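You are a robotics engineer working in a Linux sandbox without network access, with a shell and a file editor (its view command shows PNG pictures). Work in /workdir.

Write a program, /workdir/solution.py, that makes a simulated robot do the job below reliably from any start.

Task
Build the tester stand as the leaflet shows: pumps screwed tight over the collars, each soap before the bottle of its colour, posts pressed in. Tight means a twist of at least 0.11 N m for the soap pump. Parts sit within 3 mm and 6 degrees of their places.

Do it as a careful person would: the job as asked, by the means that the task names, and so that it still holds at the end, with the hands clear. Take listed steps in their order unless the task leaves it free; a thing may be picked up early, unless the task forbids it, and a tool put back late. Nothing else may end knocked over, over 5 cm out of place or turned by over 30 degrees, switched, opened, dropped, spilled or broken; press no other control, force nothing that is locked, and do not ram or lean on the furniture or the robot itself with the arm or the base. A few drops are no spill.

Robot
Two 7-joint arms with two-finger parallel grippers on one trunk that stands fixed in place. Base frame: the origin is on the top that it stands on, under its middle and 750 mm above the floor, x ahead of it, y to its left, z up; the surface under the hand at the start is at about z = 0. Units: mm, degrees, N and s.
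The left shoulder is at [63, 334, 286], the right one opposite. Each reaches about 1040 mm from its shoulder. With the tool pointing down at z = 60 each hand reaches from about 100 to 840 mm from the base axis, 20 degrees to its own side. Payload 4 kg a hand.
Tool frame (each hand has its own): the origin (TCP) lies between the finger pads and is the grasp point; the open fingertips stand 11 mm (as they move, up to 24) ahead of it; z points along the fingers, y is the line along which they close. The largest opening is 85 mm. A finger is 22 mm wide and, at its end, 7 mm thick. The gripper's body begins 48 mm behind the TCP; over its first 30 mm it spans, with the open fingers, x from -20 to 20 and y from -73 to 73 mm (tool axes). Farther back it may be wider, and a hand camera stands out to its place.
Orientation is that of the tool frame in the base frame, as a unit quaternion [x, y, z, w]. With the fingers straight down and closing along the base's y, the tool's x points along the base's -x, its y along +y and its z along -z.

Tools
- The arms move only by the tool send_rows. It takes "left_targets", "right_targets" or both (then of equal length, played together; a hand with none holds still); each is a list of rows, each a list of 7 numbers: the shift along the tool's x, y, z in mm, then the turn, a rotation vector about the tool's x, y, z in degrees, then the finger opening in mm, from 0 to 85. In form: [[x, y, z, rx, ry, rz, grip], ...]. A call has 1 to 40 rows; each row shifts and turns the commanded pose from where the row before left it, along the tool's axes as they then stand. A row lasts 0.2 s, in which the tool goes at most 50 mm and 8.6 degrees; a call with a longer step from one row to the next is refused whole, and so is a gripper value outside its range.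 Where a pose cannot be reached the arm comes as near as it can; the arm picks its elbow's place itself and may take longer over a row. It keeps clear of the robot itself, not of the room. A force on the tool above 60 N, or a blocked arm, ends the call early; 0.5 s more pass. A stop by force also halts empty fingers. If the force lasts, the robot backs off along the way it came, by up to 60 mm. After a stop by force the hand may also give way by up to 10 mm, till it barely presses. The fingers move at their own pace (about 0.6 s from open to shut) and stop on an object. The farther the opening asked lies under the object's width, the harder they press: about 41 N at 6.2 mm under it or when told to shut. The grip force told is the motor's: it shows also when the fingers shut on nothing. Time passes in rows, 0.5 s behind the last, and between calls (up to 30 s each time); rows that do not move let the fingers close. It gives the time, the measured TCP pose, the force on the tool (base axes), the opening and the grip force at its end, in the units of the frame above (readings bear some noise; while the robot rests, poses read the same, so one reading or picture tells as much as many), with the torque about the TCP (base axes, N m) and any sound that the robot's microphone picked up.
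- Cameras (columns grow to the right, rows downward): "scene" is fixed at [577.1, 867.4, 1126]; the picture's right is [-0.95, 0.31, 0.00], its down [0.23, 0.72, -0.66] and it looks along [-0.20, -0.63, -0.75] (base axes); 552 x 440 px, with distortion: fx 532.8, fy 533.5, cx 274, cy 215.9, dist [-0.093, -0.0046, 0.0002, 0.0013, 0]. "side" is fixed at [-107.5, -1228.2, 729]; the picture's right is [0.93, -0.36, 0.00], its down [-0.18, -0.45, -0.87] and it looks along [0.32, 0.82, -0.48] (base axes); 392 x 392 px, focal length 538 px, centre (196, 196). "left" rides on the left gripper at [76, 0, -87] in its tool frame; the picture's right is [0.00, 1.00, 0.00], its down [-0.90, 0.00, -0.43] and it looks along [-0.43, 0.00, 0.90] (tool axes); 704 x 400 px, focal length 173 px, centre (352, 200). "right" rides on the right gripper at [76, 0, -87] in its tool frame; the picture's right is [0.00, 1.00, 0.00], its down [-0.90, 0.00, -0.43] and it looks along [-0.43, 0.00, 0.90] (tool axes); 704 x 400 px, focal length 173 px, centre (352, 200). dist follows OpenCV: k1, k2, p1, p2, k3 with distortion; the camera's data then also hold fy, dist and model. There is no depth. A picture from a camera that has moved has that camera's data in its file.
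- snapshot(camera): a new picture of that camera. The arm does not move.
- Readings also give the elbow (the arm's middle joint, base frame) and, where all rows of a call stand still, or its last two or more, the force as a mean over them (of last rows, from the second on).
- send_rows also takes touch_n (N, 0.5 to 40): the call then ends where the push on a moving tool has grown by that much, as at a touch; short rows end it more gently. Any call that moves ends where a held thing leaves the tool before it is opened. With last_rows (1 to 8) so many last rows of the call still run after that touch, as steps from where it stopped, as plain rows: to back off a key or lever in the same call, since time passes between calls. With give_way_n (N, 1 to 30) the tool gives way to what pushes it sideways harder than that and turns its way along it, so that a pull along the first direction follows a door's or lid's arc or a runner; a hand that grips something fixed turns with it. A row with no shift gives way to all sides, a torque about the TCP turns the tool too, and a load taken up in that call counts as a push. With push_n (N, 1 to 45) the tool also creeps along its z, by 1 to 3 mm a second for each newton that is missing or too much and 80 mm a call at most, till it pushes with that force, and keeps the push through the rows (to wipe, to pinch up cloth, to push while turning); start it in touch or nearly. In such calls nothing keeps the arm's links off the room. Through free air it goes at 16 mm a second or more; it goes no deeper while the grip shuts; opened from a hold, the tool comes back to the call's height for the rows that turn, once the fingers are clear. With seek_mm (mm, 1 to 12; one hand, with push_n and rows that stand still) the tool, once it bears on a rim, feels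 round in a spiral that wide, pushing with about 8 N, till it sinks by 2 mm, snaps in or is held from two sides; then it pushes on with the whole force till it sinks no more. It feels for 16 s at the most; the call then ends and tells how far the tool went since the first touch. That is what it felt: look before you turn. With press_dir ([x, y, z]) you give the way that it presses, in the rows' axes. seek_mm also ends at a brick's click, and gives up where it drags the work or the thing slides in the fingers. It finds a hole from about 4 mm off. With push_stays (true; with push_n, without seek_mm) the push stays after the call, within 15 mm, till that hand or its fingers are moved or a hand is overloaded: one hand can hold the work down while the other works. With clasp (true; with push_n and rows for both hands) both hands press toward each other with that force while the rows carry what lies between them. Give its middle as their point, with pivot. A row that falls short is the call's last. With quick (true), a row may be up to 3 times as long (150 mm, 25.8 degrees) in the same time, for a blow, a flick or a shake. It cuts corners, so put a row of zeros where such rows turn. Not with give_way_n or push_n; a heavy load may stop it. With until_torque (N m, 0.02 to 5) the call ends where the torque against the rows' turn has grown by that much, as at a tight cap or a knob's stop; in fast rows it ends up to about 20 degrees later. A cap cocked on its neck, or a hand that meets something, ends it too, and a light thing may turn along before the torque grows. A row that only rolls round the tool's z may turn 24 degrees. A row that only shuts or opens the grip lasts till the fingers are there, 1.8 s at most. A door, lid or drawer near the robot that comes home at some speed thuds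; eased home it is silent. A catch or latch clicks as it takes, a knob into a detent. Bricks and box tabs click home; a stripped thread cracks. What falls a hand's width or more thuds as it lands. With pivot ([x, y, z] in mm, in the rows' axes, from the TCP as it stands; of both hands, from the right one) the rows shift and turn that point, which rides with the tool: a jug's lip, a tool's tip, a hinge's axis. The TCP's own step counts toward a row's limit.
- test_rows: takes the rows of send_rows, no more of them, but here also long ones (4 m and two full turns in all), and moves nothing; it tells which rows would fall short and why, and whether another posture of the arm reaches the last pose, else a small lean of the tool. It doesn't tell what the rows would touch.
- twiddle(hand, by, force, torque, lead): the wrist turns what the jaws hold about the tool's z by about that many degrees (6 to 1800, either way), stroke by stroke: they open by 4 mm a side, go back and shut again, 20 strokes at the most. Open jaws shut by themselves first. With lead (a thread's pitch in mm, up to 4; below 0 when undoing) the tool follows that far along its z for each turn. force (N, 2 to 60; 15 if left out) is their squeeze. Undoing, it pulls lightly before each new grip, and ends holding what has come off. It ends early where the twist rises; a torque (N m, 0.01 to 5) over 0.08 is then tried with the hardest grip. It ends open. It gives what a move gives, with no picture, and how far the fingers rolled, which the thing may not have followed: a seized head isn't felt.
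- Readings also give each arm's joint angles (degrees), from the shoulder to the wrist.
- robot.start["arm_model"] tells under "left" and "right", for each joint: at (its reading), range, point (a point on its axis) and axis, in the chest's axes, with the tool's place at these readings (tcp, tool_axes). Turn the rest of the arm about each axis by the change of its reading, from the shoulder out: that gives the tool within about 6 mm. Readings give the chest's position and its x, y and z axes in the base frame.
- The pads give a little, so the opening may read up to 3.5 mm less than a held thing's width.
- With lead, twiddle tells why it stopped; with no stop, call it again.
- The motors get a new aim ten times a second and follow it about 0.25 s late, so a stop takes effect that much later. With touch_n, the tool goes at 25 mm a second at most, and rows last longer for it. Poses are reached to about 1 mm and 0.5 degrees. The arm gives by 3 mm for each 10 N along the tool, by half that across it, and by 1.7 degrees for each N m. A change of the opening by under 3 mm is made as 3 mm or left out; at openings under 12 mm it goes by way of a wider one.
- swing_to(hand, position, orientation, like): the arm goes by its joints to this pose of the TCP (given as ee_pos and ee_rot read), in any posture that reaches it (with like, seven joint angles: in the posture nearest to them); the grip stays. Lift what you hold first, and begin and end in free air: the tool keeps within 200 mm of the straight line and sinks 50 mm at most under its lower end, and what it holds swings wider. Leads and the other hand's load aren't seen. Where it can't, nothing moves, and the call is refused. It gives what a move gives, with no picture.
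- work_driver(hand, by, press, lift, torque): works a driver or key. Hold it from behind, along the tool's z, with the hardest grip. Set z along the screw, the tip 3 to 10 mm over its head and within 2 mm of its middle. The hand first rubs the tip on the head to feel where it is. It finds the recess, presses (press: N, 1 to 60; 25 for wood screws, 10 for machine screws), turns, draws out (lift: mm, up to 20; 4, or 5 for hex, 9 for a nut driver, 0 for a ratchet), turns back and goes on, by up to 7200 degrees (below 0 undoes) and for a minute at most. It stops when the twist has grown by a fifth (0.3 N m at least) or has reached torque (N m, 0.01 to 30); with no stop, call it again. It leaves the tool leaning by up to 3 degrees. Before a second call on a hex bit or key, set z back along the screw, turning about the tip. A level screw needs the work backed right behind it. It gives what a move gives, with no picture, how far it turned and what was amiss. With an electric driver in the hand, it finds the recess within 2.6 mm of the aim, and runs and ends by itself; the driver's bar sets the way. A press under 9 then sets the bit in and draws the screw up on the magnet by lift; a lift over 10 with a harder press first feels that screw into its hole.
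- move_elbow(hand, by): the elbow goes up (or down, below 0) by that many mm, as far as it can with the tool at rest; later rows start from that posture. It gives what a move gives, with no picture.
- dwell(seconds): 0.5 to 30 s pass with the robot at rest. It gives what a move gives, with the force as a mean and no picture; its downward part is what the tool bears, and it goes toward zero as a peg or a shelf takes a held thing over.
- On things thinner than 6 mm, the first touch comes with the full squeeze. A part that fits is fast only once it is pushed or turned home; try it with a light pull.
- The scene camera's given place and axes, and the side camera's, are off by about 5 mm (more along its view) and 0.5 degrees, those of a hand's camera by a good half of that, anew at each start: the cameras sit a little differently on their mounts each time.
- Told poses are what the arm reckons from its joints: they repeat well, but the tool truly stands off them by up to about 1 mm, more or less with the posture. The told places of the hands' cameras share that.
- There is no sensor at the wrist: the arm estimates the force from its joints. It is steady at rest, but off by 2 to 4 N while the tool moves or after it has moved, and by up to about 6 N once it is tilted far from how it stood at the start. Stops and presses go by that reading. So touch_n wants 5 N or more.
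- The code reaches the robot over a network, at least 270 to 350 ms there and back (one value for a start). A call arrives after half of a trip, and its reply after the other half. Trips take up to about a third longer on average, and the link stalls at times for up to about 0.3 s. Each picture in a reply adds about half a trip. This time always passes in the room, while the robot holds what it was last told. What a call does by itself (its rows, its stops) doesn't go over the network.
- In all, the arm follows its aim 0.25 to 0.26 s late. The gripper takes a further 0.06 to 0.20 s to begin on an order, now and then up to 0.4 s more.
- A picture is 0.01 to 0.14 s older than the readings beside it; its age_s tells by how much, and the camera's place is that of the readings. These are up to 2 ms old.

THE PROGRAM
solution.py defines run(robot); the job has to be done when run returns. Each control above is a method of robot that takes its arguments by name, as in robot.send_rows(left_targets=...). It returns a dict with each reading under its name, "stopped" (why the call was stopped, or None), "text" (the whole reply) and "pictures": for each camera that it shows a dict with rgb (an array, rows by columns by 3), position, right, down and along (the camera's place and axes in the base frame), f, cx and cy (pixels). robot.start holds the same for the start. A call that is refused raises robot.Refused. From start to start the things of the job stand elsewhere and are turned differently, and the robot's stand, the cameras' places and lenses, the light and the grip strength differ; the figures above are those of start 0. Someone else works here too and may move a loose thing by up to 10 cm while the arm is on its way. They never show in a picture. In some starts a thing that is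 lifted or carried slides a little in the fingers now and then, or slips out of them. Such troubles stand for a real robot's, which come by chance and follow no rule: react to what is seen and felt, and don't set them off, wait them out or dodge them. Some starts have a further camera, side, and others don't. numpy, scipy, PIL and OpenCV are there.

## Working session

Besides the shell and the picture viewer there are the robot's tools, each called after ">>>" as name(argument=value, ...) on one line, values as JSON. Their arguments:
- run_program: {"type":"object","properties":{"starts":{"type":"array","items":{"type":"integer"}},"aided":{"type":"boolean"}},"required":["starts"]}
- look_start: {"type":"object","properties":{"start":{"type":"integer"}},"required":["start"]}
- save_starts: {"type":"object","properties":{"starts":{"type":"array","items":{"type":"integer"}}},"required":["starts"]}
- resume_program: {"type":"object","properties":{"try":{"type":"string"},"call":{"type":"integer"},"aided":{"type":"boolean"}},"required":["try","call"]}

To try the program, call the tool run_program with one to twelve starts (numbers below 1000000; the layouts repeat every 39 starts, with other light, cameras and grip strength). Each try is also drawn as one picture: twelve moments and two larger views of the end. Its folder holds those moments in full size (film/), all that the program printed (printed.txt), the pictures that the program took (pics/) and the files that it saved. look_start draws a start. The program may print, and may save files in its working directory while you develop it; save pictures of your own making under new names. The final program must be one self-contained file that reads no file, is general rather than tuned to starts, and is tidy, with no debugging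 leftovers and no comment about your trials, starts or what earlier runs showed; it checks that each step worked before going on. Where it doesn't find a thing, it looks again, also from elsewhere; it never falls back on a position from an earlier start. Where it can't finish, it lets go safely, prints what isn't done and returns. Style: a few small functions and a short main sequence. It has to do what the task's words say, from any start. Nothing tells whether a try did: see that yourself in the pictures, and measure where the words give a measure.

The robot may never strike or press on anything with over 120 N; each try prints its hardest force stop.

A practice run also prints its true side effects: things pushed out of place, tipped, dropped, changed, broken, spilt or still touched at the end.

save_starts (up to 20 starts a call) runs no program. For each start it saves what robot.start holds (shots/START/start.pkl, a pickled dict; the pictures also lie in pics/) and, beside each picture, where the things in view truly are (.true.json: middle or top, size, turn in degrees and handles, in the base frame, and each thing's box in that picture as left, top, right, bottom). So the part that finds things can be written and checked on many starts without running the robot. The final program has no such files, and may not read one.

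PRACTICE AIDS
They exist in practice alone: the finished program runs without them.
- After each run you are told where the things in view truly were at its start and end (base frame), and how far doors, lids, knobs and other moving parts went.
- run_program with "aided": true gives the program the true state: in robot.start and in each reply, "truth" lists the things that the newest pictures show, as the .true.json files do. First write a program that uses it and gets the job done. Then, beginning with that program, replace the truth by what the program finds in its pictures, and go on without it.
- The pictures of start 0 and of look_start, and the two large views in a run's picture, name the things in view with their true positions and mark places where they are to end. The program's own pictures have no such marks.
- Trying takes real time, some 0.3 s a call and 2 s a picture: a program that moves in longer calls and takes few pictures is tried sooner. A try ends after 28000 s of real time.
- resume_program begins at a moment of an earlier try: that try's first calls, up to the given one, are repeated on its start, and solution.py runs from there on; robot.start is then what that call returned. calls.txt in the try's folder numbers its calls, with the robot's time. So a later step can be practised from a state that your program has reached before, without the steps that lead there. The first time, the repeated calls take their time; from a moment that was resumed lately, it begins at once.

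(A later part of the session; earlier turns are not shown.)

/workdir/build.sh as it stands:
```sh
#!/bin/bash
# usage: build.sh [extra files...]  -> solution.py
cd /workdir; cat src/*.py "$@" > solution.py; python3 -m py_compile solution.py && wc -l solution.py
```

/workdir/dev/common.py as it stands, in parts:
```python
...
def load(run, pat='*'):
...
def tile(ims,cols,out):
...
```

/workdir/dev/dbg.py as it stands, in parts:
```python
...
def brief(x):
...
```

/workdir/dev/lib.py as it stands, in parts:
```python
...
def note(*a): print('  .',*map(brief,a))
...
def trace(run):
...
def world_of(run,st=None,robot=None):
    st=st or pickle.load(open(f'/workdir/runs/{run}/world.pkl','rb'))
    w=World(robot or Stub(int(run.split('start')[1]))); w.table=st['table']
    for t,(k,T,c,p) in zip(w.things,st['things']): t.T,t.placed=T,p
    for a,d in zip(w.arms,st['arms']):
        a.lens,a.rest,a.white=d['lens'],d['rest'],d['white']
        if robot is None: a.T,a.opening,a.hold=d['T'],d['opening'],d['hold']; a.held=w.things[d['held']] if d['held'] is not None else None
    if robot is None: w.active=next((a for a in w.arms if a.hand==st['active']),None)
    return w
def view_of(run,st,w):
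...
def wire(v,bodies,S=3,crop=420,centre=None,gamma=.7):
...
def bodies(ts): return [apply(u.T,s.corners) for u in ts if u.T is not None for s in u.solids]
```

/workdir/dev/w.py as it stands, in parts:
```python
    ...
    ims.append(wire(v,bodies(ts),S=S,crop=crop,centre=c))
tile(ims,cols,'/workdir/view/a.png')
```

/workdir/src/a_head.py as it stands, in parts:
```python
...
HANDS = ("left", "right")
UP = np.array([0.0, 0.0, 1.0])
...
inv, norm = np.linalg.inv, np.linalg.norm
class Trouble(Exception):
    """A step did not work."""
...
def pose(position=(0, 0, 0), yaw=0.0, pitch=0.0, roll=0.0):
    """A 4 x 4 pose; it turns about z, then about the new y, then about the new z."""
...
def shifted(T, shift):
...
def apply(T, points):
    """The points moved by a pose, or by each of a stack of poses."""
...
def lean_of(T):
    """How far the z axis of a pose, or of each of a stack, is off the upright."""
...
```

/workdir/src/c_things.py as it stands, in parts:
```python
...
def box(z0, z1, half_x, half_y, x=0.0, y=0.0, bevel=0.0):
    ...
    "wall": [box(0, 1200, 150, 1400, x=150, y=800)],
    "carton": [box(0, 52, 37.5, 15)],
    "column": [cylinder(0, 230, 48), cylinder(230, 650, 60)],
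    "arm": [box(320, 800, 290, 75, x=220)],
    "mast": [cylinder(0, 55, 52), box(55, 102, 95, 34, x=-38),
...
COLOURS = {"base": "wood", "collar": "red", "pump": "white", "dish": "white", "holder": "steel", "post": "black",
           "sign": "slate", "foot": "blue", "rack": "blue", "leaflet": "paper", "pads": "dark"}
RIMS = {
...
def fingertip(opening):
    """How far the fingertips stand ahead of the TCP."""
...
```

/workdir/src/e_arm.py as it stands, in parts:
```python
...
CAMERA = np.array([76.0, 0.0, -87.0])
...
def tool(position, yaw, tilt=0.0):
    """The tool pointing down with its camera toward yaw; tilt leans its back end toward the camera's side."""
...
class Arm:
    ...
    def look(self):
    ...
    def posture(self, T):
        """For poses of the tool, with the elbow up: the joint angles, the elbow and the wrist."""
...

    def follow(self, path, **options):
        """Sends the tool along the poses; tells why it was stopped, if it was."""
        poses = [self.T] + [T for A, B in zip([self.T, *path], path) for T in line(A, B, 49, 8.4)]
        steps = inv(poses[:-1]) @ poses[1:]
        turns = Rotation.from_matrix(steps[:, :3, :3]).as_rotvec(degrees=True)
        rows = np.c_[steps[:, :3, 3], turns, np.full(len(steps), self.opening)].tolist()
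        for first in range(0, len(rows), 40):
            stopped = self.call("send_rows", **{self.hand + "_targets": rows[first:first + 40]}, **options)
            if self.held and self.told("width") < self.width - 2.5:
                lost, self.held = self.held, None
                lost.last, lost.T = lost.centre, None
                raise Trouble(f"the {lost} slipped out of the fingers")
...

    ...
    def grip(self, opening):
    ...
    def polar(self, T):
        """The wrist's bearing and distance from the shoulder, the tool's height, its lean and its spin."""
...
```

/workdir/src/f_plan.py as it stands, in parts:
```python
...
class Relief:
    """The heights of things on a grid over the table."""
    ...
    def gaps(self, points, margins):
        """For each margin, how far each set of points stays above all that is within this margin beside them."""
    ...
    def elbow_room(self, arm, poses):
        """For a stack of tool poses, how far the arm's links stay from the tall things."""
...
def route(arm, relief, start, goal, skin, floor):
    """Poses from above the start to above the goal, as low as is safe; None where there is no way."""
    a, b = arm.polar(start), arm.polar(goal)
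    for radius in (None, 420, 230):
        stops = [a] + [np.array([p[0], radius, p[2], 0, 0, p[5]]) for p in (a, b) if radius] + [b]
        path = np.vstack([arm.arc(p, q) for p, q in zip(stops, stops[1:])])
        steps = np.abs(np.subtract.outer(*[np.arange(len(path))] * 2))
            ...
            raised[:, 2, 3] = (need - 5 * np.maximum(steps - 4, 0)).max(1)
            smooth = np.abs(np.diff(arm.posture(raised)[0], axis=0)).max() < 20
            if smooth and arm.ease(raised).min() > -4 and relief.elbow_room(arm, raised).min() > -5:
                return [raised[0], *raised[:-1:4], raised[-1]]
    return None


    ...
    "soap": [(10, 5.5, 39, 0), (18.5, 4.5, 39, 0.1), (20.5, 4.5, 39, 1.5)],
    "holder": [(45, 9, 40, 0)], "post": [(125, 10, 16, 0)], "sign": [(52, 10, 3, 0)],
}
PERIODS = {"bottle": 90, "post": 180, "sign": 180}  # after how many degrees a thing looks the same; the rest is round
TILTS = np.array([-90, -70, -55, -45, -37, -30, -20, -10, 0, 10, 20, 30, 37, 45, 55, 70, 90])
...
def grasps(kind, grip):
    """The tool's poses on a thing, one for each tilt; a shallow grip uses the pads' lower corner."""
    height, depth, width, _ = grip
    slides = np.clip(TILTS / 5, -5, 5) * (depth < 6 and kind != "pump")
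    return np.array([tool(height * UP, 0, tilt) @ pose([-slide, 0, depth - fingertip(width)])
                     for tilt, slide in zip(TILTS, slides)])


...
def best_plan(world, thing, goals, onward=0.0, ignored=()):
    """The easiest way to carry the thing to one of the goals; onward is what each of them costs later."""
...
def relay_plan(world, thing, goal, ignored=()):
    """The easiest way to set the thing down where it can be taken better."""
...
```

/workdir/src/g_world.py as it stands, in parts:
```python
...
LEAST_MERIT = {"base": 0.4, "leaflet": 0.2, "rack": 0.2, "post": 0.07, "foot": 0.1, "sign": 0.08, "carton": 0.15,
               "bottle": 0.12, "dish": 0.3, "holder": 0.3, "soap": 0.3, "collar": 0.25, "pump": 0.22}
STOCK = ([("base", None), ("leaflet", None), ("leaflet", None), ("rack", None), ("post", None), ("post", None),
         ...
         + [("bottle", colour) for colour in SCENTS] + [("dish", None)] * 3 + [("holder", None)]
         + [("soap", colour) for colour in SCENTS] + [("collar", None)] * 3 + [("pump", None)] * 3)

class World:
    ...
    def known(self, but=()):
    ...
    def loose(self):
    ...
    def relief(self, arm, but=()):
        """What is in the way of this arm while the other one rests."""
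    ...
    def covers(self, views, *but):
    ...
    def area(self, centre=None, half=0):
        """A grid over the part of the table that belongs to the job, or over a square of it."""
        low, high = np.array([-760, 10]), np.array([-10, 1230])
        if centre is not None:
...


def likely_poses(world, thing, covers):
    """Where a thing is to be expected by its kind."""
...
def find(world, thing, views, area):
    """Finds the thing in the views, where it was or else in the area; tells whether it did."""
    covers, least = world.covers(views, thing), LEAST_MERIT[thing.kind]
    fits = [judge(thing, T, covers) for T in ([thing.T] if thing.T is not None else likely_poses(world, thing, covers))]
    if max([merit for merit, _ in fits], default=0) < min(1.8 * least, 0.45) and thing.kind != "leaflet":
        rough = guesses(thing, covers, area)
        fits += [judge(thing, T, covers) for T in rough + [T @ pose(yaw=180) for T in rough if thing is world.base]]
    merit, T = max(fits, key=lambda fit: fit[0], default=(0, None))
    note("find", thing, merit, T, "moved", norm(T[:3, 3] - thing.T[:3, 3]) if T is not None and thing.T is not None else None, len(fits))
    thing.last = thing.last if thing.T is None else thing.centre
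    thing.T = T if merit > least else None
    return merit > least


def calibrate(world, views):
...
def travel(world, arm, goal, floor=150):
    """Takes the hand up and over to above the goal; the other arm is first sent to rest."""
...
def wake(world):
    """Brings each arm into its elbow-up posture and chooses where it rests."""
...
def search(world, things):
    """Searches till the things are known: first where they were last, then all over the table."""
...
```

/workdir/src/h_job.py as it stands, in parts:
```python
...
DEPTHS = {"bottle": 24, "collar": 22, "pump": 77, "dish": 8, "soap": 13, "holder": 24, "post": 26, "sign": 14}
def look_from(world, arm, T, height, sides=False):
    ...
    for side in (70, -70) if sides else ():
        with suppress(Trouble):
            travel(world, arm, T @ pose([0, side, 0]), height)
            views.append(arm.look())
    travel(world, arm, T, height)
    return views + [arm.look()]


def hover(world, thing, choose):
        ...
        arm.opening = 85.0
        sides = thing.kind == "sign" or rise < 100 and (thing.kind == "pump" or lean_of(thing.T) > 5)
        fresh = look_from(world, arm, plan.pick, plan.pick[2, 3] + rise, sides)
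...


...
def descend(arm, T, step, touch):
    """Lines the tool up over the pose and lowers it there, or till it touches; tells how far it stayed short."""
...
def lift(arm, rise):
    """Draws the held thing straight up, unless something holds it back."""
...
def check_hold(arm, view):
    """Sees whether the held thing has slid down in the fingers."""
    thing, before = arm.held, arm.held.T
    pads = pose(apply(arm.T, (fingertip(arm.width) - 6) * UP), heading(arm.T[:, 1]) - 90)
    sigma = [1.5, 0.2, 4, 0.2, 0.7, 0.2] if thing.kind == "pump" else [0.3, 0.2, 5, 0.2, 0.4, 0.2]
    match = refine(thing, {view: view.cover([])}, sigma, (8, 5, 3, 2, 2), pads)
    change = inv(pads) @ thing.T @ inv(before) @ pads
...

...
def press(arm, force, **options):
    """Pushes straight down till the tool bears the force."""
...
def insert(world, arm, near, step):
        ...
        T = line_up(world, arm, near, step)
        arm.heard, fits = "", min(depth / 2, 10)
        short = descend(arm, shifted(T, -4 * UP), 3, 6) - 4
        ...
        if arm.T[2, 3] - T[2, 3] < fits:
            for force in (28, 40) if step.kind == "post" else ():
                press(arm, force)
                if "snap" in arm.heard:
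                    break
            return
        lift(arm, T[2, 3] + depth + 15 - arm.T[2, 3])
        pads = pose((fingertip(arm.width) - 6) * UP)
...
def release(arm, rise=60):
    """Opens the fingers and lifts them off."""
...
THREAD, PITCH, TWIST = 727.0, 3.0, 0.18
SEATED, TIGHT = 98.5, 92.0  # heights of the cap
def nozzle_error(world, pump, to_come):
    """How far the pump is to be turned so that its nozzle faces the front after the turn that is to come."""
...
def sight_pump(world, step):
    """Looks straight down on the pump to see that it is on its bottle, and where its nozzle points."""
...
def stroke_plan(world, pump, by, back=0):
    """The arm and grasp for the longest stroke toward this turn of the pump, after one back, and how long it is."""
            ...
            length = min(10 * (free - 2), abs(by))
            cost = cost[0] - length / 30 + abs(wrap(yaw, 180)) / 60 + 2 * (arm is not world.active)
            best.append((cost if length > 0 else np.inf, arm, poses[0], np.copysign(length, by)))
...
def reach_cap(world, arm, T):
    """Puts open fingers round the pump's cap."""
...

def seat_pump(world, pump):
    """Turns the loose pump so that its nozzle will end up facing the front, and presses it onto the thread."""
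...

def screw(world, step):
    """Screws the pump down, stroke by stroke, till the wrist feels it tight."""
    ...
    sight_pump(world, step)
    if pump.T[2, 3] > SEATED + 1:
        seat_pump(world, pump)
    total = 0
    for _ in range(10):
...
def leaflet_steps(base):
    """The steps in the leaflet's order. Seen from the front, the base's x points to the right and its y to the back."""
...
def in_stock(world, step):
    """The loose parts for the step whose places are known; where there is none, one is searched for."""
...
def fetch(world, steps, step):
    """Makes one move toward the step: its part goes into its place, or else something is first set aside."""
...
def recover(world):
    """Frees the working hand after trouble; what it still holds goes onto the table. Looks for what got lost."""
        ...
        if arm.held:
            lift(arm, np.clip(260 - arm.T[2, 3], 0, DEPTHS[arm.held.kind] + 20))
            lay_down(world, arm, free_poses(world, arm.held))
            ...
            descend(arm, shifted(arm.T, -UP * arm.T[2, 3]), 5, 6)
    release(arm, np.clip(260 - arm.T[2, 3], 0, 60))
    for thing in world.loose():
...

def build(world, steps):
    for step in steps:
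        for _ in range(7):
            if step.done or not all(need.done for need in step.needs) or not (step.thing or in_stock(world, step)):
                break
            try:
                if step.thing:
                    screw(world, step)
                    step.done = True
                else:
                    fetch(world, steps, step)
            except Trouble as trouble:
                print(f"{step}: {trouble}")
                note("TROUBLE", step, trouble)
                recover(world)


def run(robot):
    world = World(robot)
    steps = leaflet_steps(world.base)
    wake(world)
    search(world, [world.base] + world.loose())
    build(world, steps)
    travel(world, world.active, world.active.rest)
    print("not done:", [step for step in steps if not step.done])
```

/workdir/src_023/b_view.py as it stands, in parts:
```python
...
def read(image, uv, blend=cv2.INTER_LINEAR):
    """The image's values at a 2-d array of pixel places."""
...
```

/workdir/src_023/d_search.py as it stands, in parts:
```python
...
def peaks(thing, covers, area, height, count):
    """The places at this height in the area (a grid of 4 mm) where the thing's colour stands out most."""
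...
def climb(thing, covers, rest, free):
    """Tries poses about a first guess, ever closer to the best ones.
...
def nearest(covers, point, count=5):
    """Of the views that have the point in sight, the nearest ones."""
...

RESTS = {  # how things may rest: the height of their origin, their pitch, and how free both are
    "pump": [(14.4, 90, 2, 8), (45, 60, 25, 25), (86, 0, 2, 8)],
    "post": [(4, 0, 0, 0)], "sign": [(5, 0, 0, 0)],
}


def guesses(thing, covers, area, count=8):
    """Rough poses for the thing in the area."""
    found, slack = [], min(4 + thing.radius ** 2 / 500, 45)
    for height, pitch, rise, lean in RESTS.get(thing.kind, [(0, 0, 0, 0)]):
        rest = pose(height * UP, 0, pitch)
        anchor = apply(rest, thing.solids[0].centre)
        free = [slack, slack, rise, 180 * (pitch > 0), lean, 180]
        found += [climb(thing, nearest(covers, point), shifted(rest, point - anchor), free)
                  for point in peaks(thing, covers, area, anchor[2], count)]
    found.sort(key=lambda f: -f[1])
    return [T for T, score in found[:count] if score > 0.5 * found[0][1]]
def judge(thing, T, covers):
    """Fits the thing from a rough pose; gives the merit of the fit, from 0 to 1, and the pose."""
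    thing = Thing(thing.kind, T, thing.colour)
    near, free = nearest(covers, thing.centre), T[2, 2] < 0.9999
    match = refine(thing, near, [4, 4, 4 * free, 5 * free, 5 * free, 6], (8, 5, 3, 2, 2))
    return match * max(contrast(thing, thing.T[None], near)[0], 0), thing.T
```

```bash
cd /workdir && rm -rf src_024 && cp -r src src_024 && python3 - <<'E'
import re
def sub(f,a,b):
    s=open(f).read(); assert s.count(a)==1,(f,a,s.count(a)); open(f,'w').write(s.replace(a,b))
# flag
sub('src/c_things.py','''    "carton": [box(0, 52, 37.5, 15)],
''','''    "carton": [box(0, 52, 37.5, 15)],
    "flag": [box(0, 24, 8, 11), box(24, 64, 1.5, 4), box(64, 104, 1.5, 19)],
''')
sub('src/c_things.py','''"leaflet": "paper", "pads": "dark"}''','''"leaflet": "paper", "flag": "yellow", "pads": "dark"}''')
sub('src/g_world.py','''"collar": 0.25, "pump": 0.22}''','''"collar": 0.25, "pump": 0.22, "flag": 0.1}''')
sub('src/g_world.py','''[("collar", None)] * 3 + [("pump", None)] * 3)''','''[("collar", None)] * 3 + [("pump", None)] * 3 + [("flag", None)])''')
sub('src/g_world.py','np.array([-10, 1230])','np.array([-10, 1250])')
# fallen things
sub('src/d_search.py','''RESTS = {  # how things may rest: the height of their origin, their pitch, and how free both are
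    "pump": [(14.4, 90, 2, 8), (45, 60, 25, 25), (86, 0, 2, 8)],
    "post": [(4, 0, 0, 0)], "sign": [(5, 0, 0, 0)],
}
''','''RESTS = {  # how things may rest: the height of their origin, their pitch and roll, and how free height and pitch are
    "pump": [(14.4, 90, 0, 2, 8), (45, 60, 0, 25, 25), (86, 0, 0, 2, 8)],
    "post": [(4, 0, 0, 0, 0)], "sign": [(5, 0, 0, 0, 0)],
}
FALLEN = {  # how they may also rest after a fall
    "bottle": [(20, 90, 0, 4, 8)], "holder": [(20, 90, 0, 4, 8)], "soap": [(19.5, 90, 0, 2, 4)],
    "post": [(11, 90, 0, 4, 6), (8, 90, 90, 4, 6)], "collar": [(5, 0, 0, 5, 25)], "dish": [(6, 0, 0, 6, 25)],
}


def stands(T):
    """Whether a pose is upright on the table, or in a rack on it."""
    return T[2, 2] > 0.9999 and T[2, 3] < 5.5
''')
sub('src/d_search.py','''    for height, pitch, rise, lean in RESTS.get(thing.kind, [(0, 0, 0, 0)]):
        rest = pose(height * UP, 0, pitch)
        anchor = apply(rest, thing.solids[0].centre)
        free = [slack, slack, rise, 180 * (pitch > 0), lean, 180]
        found += [climb(thing, nearest(covers, point), shifted(rest, point - anchor), free)
                  for point in peaks(thing, covers, area, anchor[2], count)]
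''','''    rests = RESTS.get(thing.kind, [(0, 0, 0, 0, 0)]) + FALLEN.get(thing.kind, []) * (thing.last is not None)
    for height, pitch, roll, rise, lean in rests:
        rest = pose(height * UP, 0, pitch, roll)
        anchor = apply(rest, thing.solids[0].centre)
        for point in peaks(thing, covers, area, anchor[2], count):
            uneven = point[2] > anchor[2] + 1
            free = [slack, slack, rise + 8 * uneven, 180 * (thing.kind == "pump"), lean + 15 * uneven, 180]
            found.append(climb(thing, nearest(covers, point), shifted(rest, point - anchor), free))
''')
sub('src/d_search.py','''T[2, 2] < 0.9999
    match''','''not stands(T)
    match''')
sub('src/g_world.py','''    covers, least = world.covers(views, thing), LEAST_MERIT[thing.kind]
    fits = [judge(thing, T, covers) for T in ([thing.T] if thing.T is not None else likely_poses(world, thing, covers))]
    if max([merit for merit, _ in fits], default=0) < min(1.8 * least, 0.45) and thing.kind != "leaflet":
        rough = guesses(thing, covers, area)
''','''    covers, least = world.covers(views, thing), LEAST_MERIT[thing.kind]
    if thing.T is None:
        fits = [judge(thing, T, covers) for T in likely_poses(world, thing, covers)]
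        enough = least
    else:
        fits, thing.last = [judge(thing, thing.T, covers)], thing.centre
        enough = min(1.8 * least, 0.45)
    if max([merit for merit, _ in fits], default=0) <= enough and thing.kind != "leaflet":
        if thing.last is not None:  # it may lie on the base
            area = area - Relief([world.base]).gaps(area[:, :, None], [0])[0][..., None] * UP
        rough = guesses(thing, covers, area)
''')
sub('src/g_world.py','''    thing.last = thing.last if thing.T is None else thing.centre
''','')
# grips
sub('src/f_plan.py','''    "holder": [(45, 9, 40, 0)], "post": [(125, 10, 16, 0)], "sign": [(52, 10, 3, 0)],
''','''    "post": [(125, 10, 16, 0), (120, 2, 16, 3), (120, -1.5, 22, 3)],
    "holder": [(45, 9, 40, 0)], "sign": [(52, 10, 3, 0)],
''')
sub('src/f_plan.py','''    height, depth, width, _ = grip
    slides = np.clip(TILTS / 5, -5, 5) * (depth < 6 and kind != "pump")
    return np.array([tool(height * UP, 0, tilt) @ pose([-slide, 0, depth - fingertip(width)])
''','''    height, depth, width, _ = grip
    slides, yaw = np.clip(TILTS / 5, -5, 5) * (kind in ("collar", "dish", "soap")), 90 * (kind == "post" and width > 20)
    return np.array([tool(height * UP, yaw, tilt) @ pose([-slide, 0, depth - fingertip(width)])
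''')
sub('src/f_plan.py',"a shallow grip uses the pads' lower corner","flat things are held with the pads' lower corner")
# route from an awkward start
sub('src/f_plan.py','''            smooth = np.abs(np.diff(arm.posture(raised)[0], axis=0)).max() < 20
            if smooth and arm.ease(raised).min() > -4 and relief.elbow_room(arm, raised).min() > -5:
''','''            smooth = np.abs(np.diff(arm.posture(raised)[0], axis=0)).max() < 20
            ease, room = arm.ease(raised), relief.elbow_room(arm, raised)
            cramped = (ease < -4) | (room < -5)
            if smooth and not cramped[min(np.argmin(cramped), 8):].any():  # a cramped start may be left
''')
# side looks
sub('src/h_job.py','''        with suppress(Trouble):
            travel(world, arm, T @ pose([0, side, 0]), height)
            views.append(arm.look())
''','''        aside = T @ pose([0, side, 0])
        if arm.ease(shifted(aside, UP * (max(height - aside[2, 3], 0) + 60))) > 0:
            with suppress(Trouble):
                travel(world, arm, aside, height)
                views.append(arm.look())
''')
sub('src/h_job.py','''(thing.kind == "pump" or lean_of(thing.T) > 5)''','''(thing.kind == "post" or not stands(thing.T))''')
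sub('src/h_job.py','''    thing, before = arm.held, arm.held.T
    pads''','''    thing, before = arm.held, arm.held.T
    if thing.kind == "sign":  # the camera sees only its edge
        return
    pads''')
sub('src/h_job.py','''arm.heard, fits = "", min(depth / 2, 10)''','''arm.heard, fits = "", 10 if is_pump else depth - 4''')
sub('src/h_job.py','''            for force in (28, 40) if step.kind == "post" else ():
                press(arm, force)
                if "snap" in arm.heard:
                    break
            return
''','''            for force in (28, 40) if step.kind == "post" else ():
                if "snap" not in arm.heard:
                    press(arm, force)
            if step.kind != "post" or "snap" in arm.heard or arm.T[2, 3] - T[2, 3] < 3:
                return
''')
# nozzle
sub('src/h_job.py',open('src/h_job.py').read().split('def seat_pump(world, pump):')[1].split('def screw')[0],'''
    """Lifts the loose pump off its thread, turns it toward where its nozzle is to start, and presses it on again."""
    arm, T, by = stroke_plan(world, pump, nozzle_error(world, pump, THREAD), 25)
    reach_cap(world, arm, T)
    arm.grip(0)
    if not 25 < arm.width < 31:
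        raise Trouble("the fingers did not get hold of the pump's cap")
    turns = [(3, 0), (4, 8), (5, 16)] + [(7, turn) for turn in np.linspace(25, by, int(abs(by - 25) / 8) + 2)]
    arm.follow([shifted(T, rise * UP) @ pose(yaw=-turn) for rise, turn in turns])
    descend(arm, shifted(T @ pose(yaw=-by), -9 * UP), 2, 6)
    z = arm.T[2, 3]
    press(arm, 8, seek_mm=3)
    note("seat", by, z - T[2, 3], arm.T[2, 3] - T[2, 3], (arm.T - T)[:2, 3])
    pump.T = pump.T @ pose(UP * (SEATED - pump.T[2, 3]), by)
    arm.opening = 44.0
    release(arm, 50)


''')
sub('src/h_job.py','''    if pump.T[2, 3] > SEATED + 1:
        seat_pump(world, pump)
''','''    for _ in range(4 if pump.T[2, 3] > SEATED - 0.1 else 0):
        seat_pump(world, pump)
        sight_pump(world, step)
        if abs(nozzle_error(world, pump, THREAD)) < 4:
            break
''')
sub('src/h_job.py','''            cost = cost[0] - length / 30''','''            cost = cost[0] - length / 30''')
# main
s=open('src/h_job.py').read()
s=s.split('def build(world, steps):')[0]+'''def build(world, steps):
    for step in steps:
        for _ in range(7):
            if step.done or not all(need.done for need in step.needs) or not (step.thing or in_stock(world, step)):
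                break
            try:
                if step.thing:
                    screw(world, step)
                    step.done = True
                else:
                    fetch(world, steps, step)
            except Trouble as trouble:
                print(f"{step}: {trouble}")
                note("TROUBLE", step, trouble)
                with suppress(Trouble):
                    recover(world)


def run(robot):
    world = World(robot)
    steps = leaflet_steps(world.base)
    try:
        wake(world)
        search(world, [world.base] + world.loose())
        if world.base.T is None:
            raise Trouble("the base is not to be seen")
        build(world, steps)
        travel(world, world.active, world.active.rest)
    except Trouble as trouble:
        print(trouble)
    print("not done:", [step for step in steps if not step.done])
'''
open('src/h_job.py','w').write(s)
E
cat > dev/u8.py <<'E'
exec(open('/workdir/dev/lib.py').read())
for s in [0,1,2,3,5,6,7,8,9,10,11,12]:
    run=f'024_start{s}'
    tr=trace(run); w=world_of(run)
    st=pickle.load(open(f'/workdir/runs/{run}/world.pkl','rb'))
    for t in w.things: t.T=None
    rest=[t for t in w.things if t.kind!='flag']
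    for t,(k,T,c,p) in zip(rest,st['things']): t.T=T
    views=[view_of(run,x,w) for x in tr[:10]]
    flag=next(t for t in w.things if t.kind=='flag'); find(w,flag,views,w.area())
    if flag.T is not None: print(s,brief(inv(w.table)@flag.T))
    sign=next(t for t in w.things if t.kind=='sign'); sign.T=None; find(w,sign,views,w.area())
    if s==8:
        vs=[view_of(run,x,w) for x in tr if 41<=x['n']<=49]
        b=next(t for t in w.things if t.kind=='bottle' and t.colour=='pink'); b.last=b.centre; b.T=None
        t0=time.time(); find(w,b,vs,w.area(b.last,260)); print(time.time()-t0,b.centre,[t for t in tr[12]['truth'] if 'bottle' in t['name']])
        w.active=w.arms[0]; w.arms[0].T=vs[-1].tool
        goal=leaflet_steps(w.base)[1].goal(); p=best_plan(w,b,[goal]); print(p.cost,p.arm and p.arm.hand,brief(p.pick),brief(p.put),p.width); p=relay_plan(w,b,goal); print(p.cost,brief(p.pick),brief(p.put))
E
python3 dev/u8.py
```

```text
  . find flag 0.47 [465.6 611.1 0.0 yaw 3.5 lean 0.0] moved None 1
0 [-234.4 1231.1 0.0 yaw 3.5 lean 0.0]
  . find sign 0.22 [464.3 -371.0 5.0 yaw -90.3 lean 0.0] moved None 1
  . find flag 0.43 [466.3 660.5 0.0 yaw 2.9 lean 0.0] moved None 1
1 [-233.7 1230.5 0.0 yaw 2.9 lean 0.0]
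  . find sign 0.33 [465.1 -321.5 5.0 yaw -90.3 lean 0.0] moved None 1
  . find flag 0.48 [513.3 312.1 0.0 yaw -173.3 lean 0.0] moved None 1
2 [-227.8 1227.3 0.0 yaw -173.8 lean 0.0]
  . find sign 0.30 [470.8 -645.4 5.0 yaw -85.2 lean 0.0] moved None 1
  . find flag 0.42 [513.6 312.5 0.0 yaw 7.3 lean 0.0] moved None 1
3 [-231.4 1232.5 0.0 yaw 7.3 lean 0.0]
  . find sign 0.21 [504.5 -662.2 5.0 yaw -89.8 lean 0.0] moved None 1
  . find flag 0.45 [464.7 560.7 0.0 yaw -176.8 lean 0.0] moved None 1
5 [-230.3 1230.7 0.0 yaw -176.8 lean 0.0]
  . find sign 0.34 [464.5 -421.2 5.0 yaw -90.2 lean 0.0] moved None 1
  . find flag 0.50 [514.5 608.7 0.0 yaw 11.5 lean 0.0] moved None 1
6 [-240.5 1228.7 0.0 yaw 11.5 lean 0.0]
  . find sign 0.29 [499.2 -385.0 5.0 yaw 93.1 lean 0.0] moved None 1
  . find flag 0.42 [515.8 661.6 0.0 yaw 12.2 lean 0.0] moved None 1
7 [-234.2 1231.6 0.0 yaw 12.2 lean 0.0]
  . find sign 0.30 [534.3 -361.3 5.0 yaw -93.7 lean 0.0] moved None 1
  . find flag 0.49 [513.5 611.7 0.0 yaw 3.5 lean 0.0] moved None 1
8 [-221.5 1236.7 0.0 yaw 3.5 lean 0.0]
  . find sign 0.14 [571.0 -382.2 5.0 yaw -97.2 lean 0.0] moved None 1
  . find pink bottle 0.52 [637.2 310.6 19.7 yaw 81.1 lean 90.6] moved None 4
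0.4925873279571533 [644.3 356.   19.2] [{'name': 'ginger tester bottle', 'centre': [382.0, 374.0, 46.0], 'size': [40.0, 40.0, 92.0], 'yaw': -28.0, 'tilt': 0, 'foot_top_z': [0.0, 92.0]}, {'name': 'lotus tester bottle', 'centre': [645.0, 356.0, 20.0], 'size': [40.0, 40.0, 92.0], 'yaw': -9.0, 'tilt': 90, 'foot_top_z': [0.0, 40.0]}, {'name': 'seaweed tester bottle', 'centre': [316.0, 425.0, 46.0], 'size': [40.0, 40.0, 92.0], 'yaw': -7.0, 'tilt': 0, 'foot_top_z': [0.0, 92.0]}]
6.767449132421801 left [650.9 399.1 33.8 yaw -99.0 lean 20.6] [414.9 -27.7 101.5 yaw 0.4 lean 110.0] 21.6
8.560484261729414 [650.9 399.1 33.8 yaw -99.0 lean 20.6] [223.0 -177.5 89.5 yaw -150.0 lean 110.0]
  . find flag 0.52 [515.4 711.3 0.0 yaw 3.2 lean 0.0] moved None 1
9 [-229.6 1241.3 0.0 yaw 3.2 lean 0.0]
  . find sign 0.27 [532.8 -290.7 5.0 yaw 96.4 lean 0.0] moved None 1
  . find flag 0.50 [514.9 762.1 0.0 yaw -178.0 lean 0.0] moved None 1
10 [-235.1 1232.1 0.0 yaw -178.0 lean 0.0]
  . find sign 0.27 [481.7 -221.0 5.0 yaw 92.3 lean 0.0] moved None 1
  . find flag 0.50 [514.7 709.5 0.0 yaw -169.9 lean 0.0] moved None 1
11 [-233.6 1245.0 0.0 yaw -170.4 lean 0.0]
  . find sign 0.26 [504.5 -256.4 5.0 yaw -91.0 lean 0.0] moved None 1
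  . find flag 0.52 [515.3 660.4 0.0 yaw 12.1 lean 0.0] moved None 1
12 [-234.7 1240.4 0.0 yaw 12.1 lean 0.0]
  . find sign 0.26 [515.2 -319.9 5.0 yaw -90.0 lean 0.0] moved None 1
```

```bash
cd /workdir && python3 - <<'E'
s=open('dev/lib.py').read()
s=s.replace("""    for t,(k,T,c,p) in zip(w.things,st['things']): t.T,t.placed=T,p
""","""    kinds={x[0] for x in st['things']}; ths=[t for t in w.things if t.kind in kinds]
    for t,(k,T,c,p) in zip(ths,st['things']): t.T,t.placed=T,p
""").replace("a.held=w.things[d['held']]","a.held=ths[d['held']]")
open('dev/lib.py','w').write(s)
E
echo 'CAP[0] = 2400' > dev/cap.py; time python3 dev/fake.py 024_start10 | grep -v "no route"; ./build.sh dev/dbg.py dev/cap.py
```

```text
collar at [38, 19]: there is no way for the right arm
  . TROUBLE collar at [38, 19] there is no way for the right arm
there is no way for the right arm
collar at [38, 19]: no hand gets at the pump
  . TROUBLE collar at [38, 19] no hand gets at the pump
collar at [38, 19]: no hand gets at the pump
  . TROUBLE collar at [38, 19] no hand gets at the pump
collar at [38, 19]: no hand gets at the pump
  . TROUBLE collar at [38, 19] no hand gets at the pump
   out of reach [ 70.7  65.8   0.    8.9 -12.9 106.8 -85.3]
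collar at [38, 19]: no hand gets at the pump
  . TROUBLE collar at [38, 19] no hand gets at the pump
   out of reach [ 70.7  65.8   0.    8.9 -12.9 106.8 -85.3]
   out of reach [ 70.7  68.8   0.    0.  -13.4 112.4 -86.7]
   out of reach [ 70.7  68.1   0.    0.  -13.4 113.1 -86.9]
collar at [38, 19]: no hand gets at the pump
  . TROUBLE collar at [38, 19] no hand gets at the pump
   out of reach [ 70.7  68.1   0.    0.  -13.4 113.1 -86.9]
   out of reach [ 70.7  68.1   0.    0.  -13.4 113.1 -86.9]
collar at [38, 19]: no hand gets at the pump
  . TROUBLE collar at [38, 19] no hand gets at the pump
   out of reach [ 70.7  68.1   0.    0.  -13.4 113.1 -86.9]
   out of reach [ 70.7  68.1   0.    0.  -13.4 113.1 -86.9]
   out of reach [ 70.7  68.1   0.    0.  -13.4 113.1 -86.9]
   out of reach [ 70.7  68.1   0.    0.  -13.4 113.1 -86.9]
   out of reach [ 70.7  68.1   0.    0.  -13.4 113.1 -86.9]
  . STEP pump at [-34, 19] [354.4 471.4 17.1 yaw -60.2 lean 77.4] [3.1 inf] inf None
024_start10 not done [collar at [38, 19], pump at [38, 19]] cpu 81 robot 914 calls 310
1633 solution.py
real	1m22.587s
user	1m17.672s
sys	0m5.056s
```

```bash
cd /workdir && STOP=1 V=plan python3 dev/fake.py 024_start10 | cut -c1-260 | tail -12
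```

```text
  . plan teal bottle [182.1 230.1 0.0 yaw -98.9 lean 0.0] 0.17 right [184.6 229.7 70.1 yaw -8.9 lean 10.0] [450.2 40.6 82.1 yaw 0.1 lean 10.0] 40
  . plan teal bottle [182.1 230.1 0.0 yaw -98.9 lean 0.0] 0.17 right [184.6 229.7 70.1 yaw -8.9 lean 10.0] [450.2 40.6 82.1 yaw 0.1 lean 10.0] 40
  . STEP collar at [-106, 19] [225.3 145.8 0.0 yaw 96.0 lean 0.0] [0.1 0.4 0.8] inf None
  . plan collar [225.3 145.8 0.0 yaw 96.0 lean 0.0] 0.05 right [225.3 145.8 24.1 yaw 6.0 lean 0.0] [447.4 184.6 106.1 yaw 60.1 lean 0.0] 38
  . plan collar [225.3 145.8 0.0 yaw 96.0 lean 0.0] 0.05 right [225.3 145.8 24.1 yaw 6.0 lean 0.0] [447.4 184.6 106.1 yaw 60.1 lean 0.0] 38
  . STEP collar at [-34, 19] [387.0 342.1 0.0 yaw -42.3 lean 0.0] [0.3 0.9] inf None
  . plan collar [387.0 342.1 0.0 yaw -42.3 lean 0.0] 0.30 right [386.4 340.9 24.1 yaw 62.7 lean 10.0] [446.6 111.7 106.1 yaw 45.1 lean 10.0] 38
  . plan collar [387.0 342.1 0.0 yaw -42.3 lean 0.0] 0.30 right [386.4 340.9 24.1 yaw 62.7 lean 10.0] [446.6 111.7 106.1 yaw 45.1 lean 10.0] 38
  . STEP collar at [38, 19] [216.2 331.9 0.0 yaw -117.7 lean 0.0] [0.8] inf pump
  . plan pump [207.6 333.7 19.3 yaw -11.1 lean 82.5] 5.26 right [221.9 330.9 37.3 yaw -11.1 lean 12.5] [221.8 145.0 30.4 yaw -0.0 lean 20.0] 28.70
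  . plan pump [207.6 333.7 19.3 yaw -11.1 lean 82.5] 5.26 right [221.9 330.9 37.3 yaw -11.1 lean 12.5] [221.8 145.0 30.4 yaw -0.0 lean 20.0] 28.70
   no route right [221.9 330.9 82.3 yaw -11.1 lean 12.5] [221.8 145.0 30.4 yaw -0.0 lean 20.0] [ 70.7  65.3   0.   39.  -12.6  77.8 -78.8] [ 60.6  51.3   0.   85.1 -21.2  55.6 -46.7]
```

```bash
cd /workdir && cat > dev/ed.py <<'E'
def sub(f,a,b):
    f='/workdir/src/'+f; s=open(f).read(); assert s.count(a)==1,(f,a,s.count(a)); open(f,'w').write(s.replace(a,b))
def cut(f,a,b,new):
    f='/workdir/src/'+f; s=open(f).read(); assert s.count(a)==1,(f,a,s.count(a)); i=s.index(a); j=s.index(b,i) if b else len(s); open(f,'w').write(s[:i]+new+s[j:])
E
python3 - <<'E'
exec(open('/workdir/dev/ed.py').read())
sub('f_plan.py','''    a, b = arm.polar(start), arm.polar(goal)
''','''    a, b = arm.polar(start), arm.polar(goal)
    ends = apply(np.array([start, goal]), skin).swapaxes(0, 1)
    skin = skin[relief.gaps(ends, [1.5])[0] > -280]  # what begins or ends under an overhang cannot pass over it
''')
sub('f_plan.py','''            smooth = np.abs(np.diff(arm.posture(raised)[0], axis=0)).max() < 20
            ease, room = arm.ease(raised), relief.elbow_room(arm, raised)
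            cramped = (ease < -4) | (room < -5)
            if smooth and not cramped[min(np.argmin(cramped), 8):].any():  # a cramped start may be left
''','''            cramped = (arm.ease(raised) < -4) | (relief.elbow_room(arm, raised) < -5)
            cramped[1:] |= np.abs(np.diff(arm.posture(raised)[0], axis=0)).max(1) > 20
            if not cramped[min(np.argmin(cramped), 8):].any():  # a cramped start may be left
''')
sub('e_arm.py','''    def follow(self, path, **options):''','''    def headroom(self, rise):
        """As much of this rise as the tool can make."""
        return max([0] + [z for z in np.arange(0, rise + 1, 5) if self.ease(shifted(self.T, z * UP)) > -4])

    def follow(self, path, **options):''')
sub('h_job.py','''lift(arm, np.clip(260 - arm.T[2, 3], 0, DEPTHS[arm.held.kind] + 20))''','''lift(arm, arm.headroom(min(260 - arm.T[2, 3], DEPTHS[arm.held.kind] + 20)))''')
sub('h_job.py','''release(arm, np.clip(260 - arm.T[2, 3], 0, 60))''','''release(arm, arm.headroom(min(260 - arm.T[2, 3], 60)))''')
E
grep -n "skin = skin\[" src/f_plan.py; (python3 dev/fake.py 024_start10 024_start1 024_start6 > /tmp/f1.txt &  python3 dev/fake.py 024_start9 024_start8 024_start7 > /tmp/f2.txt; wait); cat /tmp/f1.txt /tmp/f2.txt | grep -v "no route" | cut -c1-200
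```

```text
64:    skin = skin[relief.gaps(ends, [1.5])[0] > -280]  # what begins or ends under an overhang cannot pass over it
  . STEP pump at [-34, 19] [205.0 145.0 14.4 yaw 0.0 lean 90.0] [3.1 3. ] inf None
  . STEP pump at [38, 19] [354.4 471.4 17.1 yaw -60.2 lean 77.4] [3.1] inf None
024_start10 not done [] cpu 79 robot 1085 calls 355
  . STEP pump at [-106, 19] [315.0 240.0 14.4 yaw -90.0 lean 90.0] [3.5 4.4 inf] inf None
  . STEP pump at [-34, 19] [267.6 341.2 22.3 yaw 18.7 lean 73.0] [4.2 inf] inf None
  . STEP pump at [38, 19] [290.0 521.5 13.4 yaw -101.7 lean 86.3] [inf] inf None
pump at [38, 19]: no hand gets at the pump
  . TROUBLE pump at [38, 19] no hand gets at the pump
  . STEP pump at [38, 19] [290.0 521.5 13.4 yaw -101.7 lean 86.3] [inf] inf None
pump at [38, 19]: no hand gets at the pump
  . TROUBLE pump at [38, 19] no hand gets at the pump
  . STEP pump at [38, 19] [290.0 521.5 13.4 yaw -101.7 lean 86.3] [inf] inf None
pump at [38, 19]: no hand gets at the pump
  . TROUBLE pump at [38, 19] no hand gets at the pump
  . STEP pump at [38, 19] [290.0 521.5 13.4 yaw -101.7 lean 86.3] [inf] inf None
pump at [38, 19]: no hand gets at the pump
  . TROUBLE pump at [38, 19] no hand gets at the pump
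  . STEP pump at [38, 19] [290.0 521.5 13.4 yaw -101.7 lean 86.3] [inf] inf None
pump at [38, 19]: no hand gets at the pump
  . TROUBLE pump at [38, 19] no hand gets at the pump
  . STEP pump at [38, 19] [290.0 521.5 13.4 yaw -101.7 lean 86.3] [inf] inf None
pump at [38, 19]: no hand gets at the pump
  . TROUBLE pump at [38, 19] no hand gets at the pump
  . STEP pump at [38, 19] [290.0 521.5 13.4 yaw -101.7 lean 86.3] [inf] inf None
pump at [38, 19]: no hand gets at the pump
  . TROUBLE pump at [38, 19] no hand gets at the pump
024_start1 not done [pump at [38, 19]] cpu 136 robot 1009 calls 332
teal bottle at [38, 19]: no hand gets at the pump
  . TROUBLE teal bottle at [38, 19] no hand gets at the pump
teal bottle at [38, 19]: no hand gets at the pump
  . TROUBLE teal bottle at [38, 19] no hand gets at the pump
teal bottle at [38, 19]: no hand gets at the pump
  . TROUBLE teal bottle at [38, 19] no hand gets at the pump
teal bottle at [38, 19]: no hand gets at the pump
  . TROUBLE teal bottle at [38, 19] no hand gets at the pump
teal bottle at [38, 19]: no hand gets at the pump
  . TROUBLE teal bottle at [38, 19] no hand gets at the pump
teal bottle at [38, 19]: no hand gets at the pump
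  . TROUBLE teal bottle at [38, 19] no hand gets at the pump
teal bottle at [38, 19]: no hand gets at the pump
  . TROUBLE teal bottle at [38, 19] no hand gets at the pump
  . STEP pump at [-106, 19] [462.2 219.0 15.4 yaw -77.6 lean 90.6] [inf inf inf] inf None
  . STEP pump at [-106, 19] [410.3 445.5 14.9 yaw 89.4 lean 89.7] [inf inf inf] 7.61 None
  . STEP pump at [-106, 19] [245.0 -180.0 14.4 yaw 0.0 lean 90.0] [inf 3.1 inf] inf None
  . STEP pump at [-34, 19] [462.2 219.0 15.4 yaw -77.6 lean 90.6] [inf inf] inf None
  . STEP pump at [-34, 19] [338.0 295.6 17.9 yaw 42.9 lean 90.3] [inf inf] inf teal bottle
  . STEP pump at [-34, 19] [338.0 295.6 17.9 yaw 42.9 lean 90.3] [inf 4.9] inf None
024_start6 not done [teal bottle at [38, 19], collar at [38, 19], pump at [38, 19]] cpu 112 robot 908 calls 313
  . STEP pump at [38, 19] [557.3 617.1 13.8 yaw 118.4 lean 92.4] [3.5] inf None
024_start9 not done [] cpu 87 robot 1201 calls 374
  . STEP pump at [-106, 19] [605.6 367.9 17.4 yaw -50.5 lean 78.4] [4.7 inf 5.4] inf None
  . STEP pump at [-34, 19] [278.7 186.4 15.6 yaw -127.1 lean 89.7] [inf 5.8] 5.39 None
  . STEP pump at [38, 19] [414.9 313.6 15.8 yaw 49.9 lean 90.2] [inf] 8.19 None
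  . STEP pump at [38, 19] [120.0 -150.0 14.4 yaw 0.0 lean 90.0] [3.1] inf None
024_start8 not done [] cpu 86 robot 1169 calls 374
  . STEP pump at [-106, 19] [227.6 442.3 16.0 yaw 132.4 lean 90.9] [5.6 inf 5.9] 8.00 None
  . STEP pump at [-34, 19] [254.9 315.4 16.8 yaw 177.6 lean 78.9] [inf 5.9] 5.58 None
  . STEP pump at [38, 19] [546.7 369.9 13.3 yaw 83.5 lean 89.3] [inf] inf None
pump at [38, 19]: no hand gets at the pump
  . TROUBLE pump at [38, 19] no hand gets at the pump
  . STEP pump at [38, 19] [546.7 369.9 13.3 yaw 83.5 lean 89.3] [inf] inf None
pump at [38, 19]: no hand gets at the pump
  . TROUBLE pump at [38, 19] no hand gets at the pump
  . STEP pump at [38, 19] [546.7 369.9 13.3 yaw 83.5 lean 89.3] [inf] inf None
pump at [38, 19]: no hand gets at the pump
  . TROUBLE pump at [38, 19] no hand gets at the pump
  . STEP pump at [38, 19] [546.7 369.9 13.3 yaw 83.5 lean 89.3] [inf] inf None
pump at [38, 19]: no hand gets at the pump
  . TROUBLE pump at [38, 19] no hand gets at the pump
  . STEP pump at [38, 19] [546.7 369.9 13.3 yaw 83.5 lean 89.3] [inf] inf None
pump at [38, 19]: no hand gets at the pump
  . TROUBLE pump at [38, 19] no hand gets at the pump
  . STEP pump at [38, 19] [546.7 369.9 13.3 yaw 83.5 lean 89.3] [inf] inf None
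pump at [38, 19]: no hand gets at the pump
  . TROUBLE pump at [38, 19] no hand gets at the pump
  . STEP pump at [38, 19] [546.7 369.9 13.3 yaw 83.5 lean 89.3] [inf] inf None
pump at [38, 19]: no hand gets at the pump
  . TROUBLE pump at [38, 19] no hand gets at the pump
024_start7 not done [pump at [38, 19]] cpu 141 robot 981 calls 329
```

```bash
cd /workdir && cat > dev/spot.py <<'E'
# spot.py run:x,y ... : survey views nearest to the spot, with the model
exec(open('/workdir/dev/lib.py').read())
ims=[]
for item in sys.argv[1:]:
    run,xy=item.split(':'); run=run.replace('s','_start'); c=np.r_[list(map(float,xy.split(','))),15]
    w=world_of(run); tr=trace(run)[:10]
    sts=sorted(tr,key=lambda s:norm(apply(s['arms'][HANDS.index(s['hand'])]['T'],CAMERA)[:2]-c[:2]))[:2]
    for st in sts:
        v=view_of(run,st,w); v.name=run+':'+v.name
        ims.append(wire(v,bodies([t for t in w.known() if t.kind in('pump','carton','rack','flag')]),S=3.5,crop=440,centre=c,gamma=.7))
tile(ims,4,'/workdir/view/a.png')
E
python3 dev/spot.py 024s1:290,521 024s6:338,295 024s6:462,219 024s7:546,369
```

```text
(no output)
```

View /workdir/view/a.png

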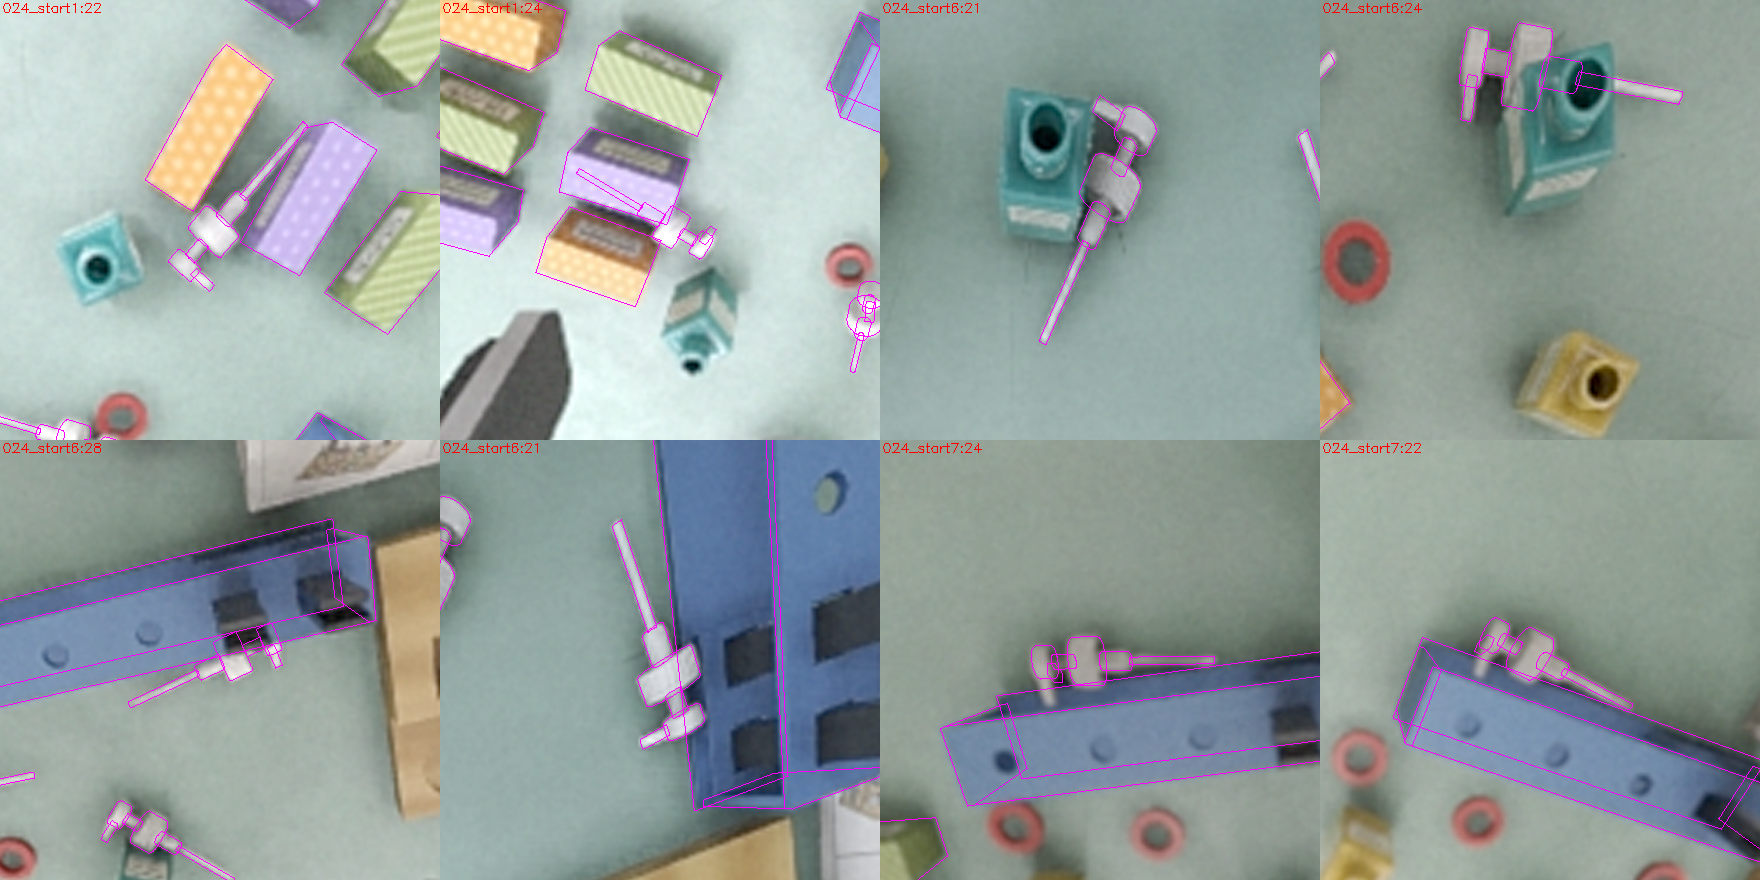

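```bash
cd /workdir && ls dev/*.pkl; cat dev/t12.py | head -30; ls runs/02[0-3]*/world.pkl
```

```text
dev/D0.pkl
dev/Ds.pkl
dev/cal0.pkl
dev/noroute.pkl
dev/w0.pkl
dev/w1.pkl
dev/w10.pkl
dev/w11.pkl
dev/w14.pkl
dev/w18.pkl
dev/w2.pkl
dev/w20.pkl
dev/w22.pkl
dev/w3.pkl
dev/w37.pkl
dev/w6.pkl
exec(open('/workdir/dev/lib.py').read())
C3=('yellow','pink','teal'); CN={'ginger':'yellow','lotus':'pink','seaweed':'teal'}
def err(t,s):
    c=t.centre if t.kind!='pump' else apply(t.T,np.array([0,0,-15.5]))
    d=[norm((c-u['centre'])[:2]) for u in truth(s) if u['name'].split()[-1]==t.kind and (t.colour not in C3 or any(CN.get(w)==t.colour for w in u['name'].split()))]
    return '' if not d else ' e%.1f'%min(d) if 3<min(d) and t.kind!='pump' else ''
for s in map(int,sys.argv[1:]):
  vs=views(s); TB=find_table(vs); t0=time.time()
  area=apply(TB,np.dstack([*np.mgrid[-760:-10:4.,20:1700:4.],np.zeros((188,420))]))
  things=[Thing('column',pose([60,y,0])) for y in(-330,330)]+[Thing('mast'),Thing('wall',TB)]; K={}; out=[]
  for kind,col,n in [('base',None,1),('leaflet',None,2),('rack',None,1),('post',None,2),('foot',None,1),('sign',None,1)]+[('carton',c,2) for c in('purple','green','orange')]+[('bottle',c,1) for c in C3]+[('dish',None,3),('holder',None,1)]+[('soap',c,1) for c in C3]+[('collar',None,3),('pump',None,3)]:
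    for k in range(n):
        cov={v:v.cover(things) for v in vs}; t=Thing(kind,colour=col)
        if kind=='post': G=[K['rack'].T@pose([x,0,4]) for x in(-104,-58,58,104)]
        elif kind=='sign': G=[K['foot'].T@pose([0,0,5])]
        elif kind=='leaflet': G=[climb(t,nearest(cov,p),pose(p,heading(TB[:,0])),[30,150,0,0,0,4])[0] for p in apply(TB,np.array([[-100,u,0.] for u in((450,650) if k==0 else (1450,))]))]
        else: G=guesses(t,cov,area[:,:310])
        if kind=='base': G+=[T@pose(yaw=180) for T in G]
        r=sorted([judge(t,T,cov) for T in G],key=lambda r:-r[0])
        if r: t.T=r[0][1]; things.append(t); K[kind]=t
        nxt=[m for m,T in r if norm((T-t.T)[:3,3])>25 or kind=='base' and T[:3,0]@t.T[:3,0]<0]
        out.append(f"{(col or '')[:1]}{kind[:4]} {r[0][0] if r else 0:.2f}"+(f'/{nxt[0]:.2f}' if nxt and k==n-1 else '')+(err(t,s) if r else ' NONE'))
  out=[o for o in out if 'cart' not in o and 'soap' not in o and 'bott' not in o and 'coll' not in o]; print(s,'%.0fs'%(time.time()-t0),', '.join(out).replace('0.','.'))
  pickle.dump([(t.kind,t.T,t.colour) for t in things],open(f'dev/w{s}.pkl','wb'))
runs/022_start4/world.pkl
runs/023_start0/world.pkl
```

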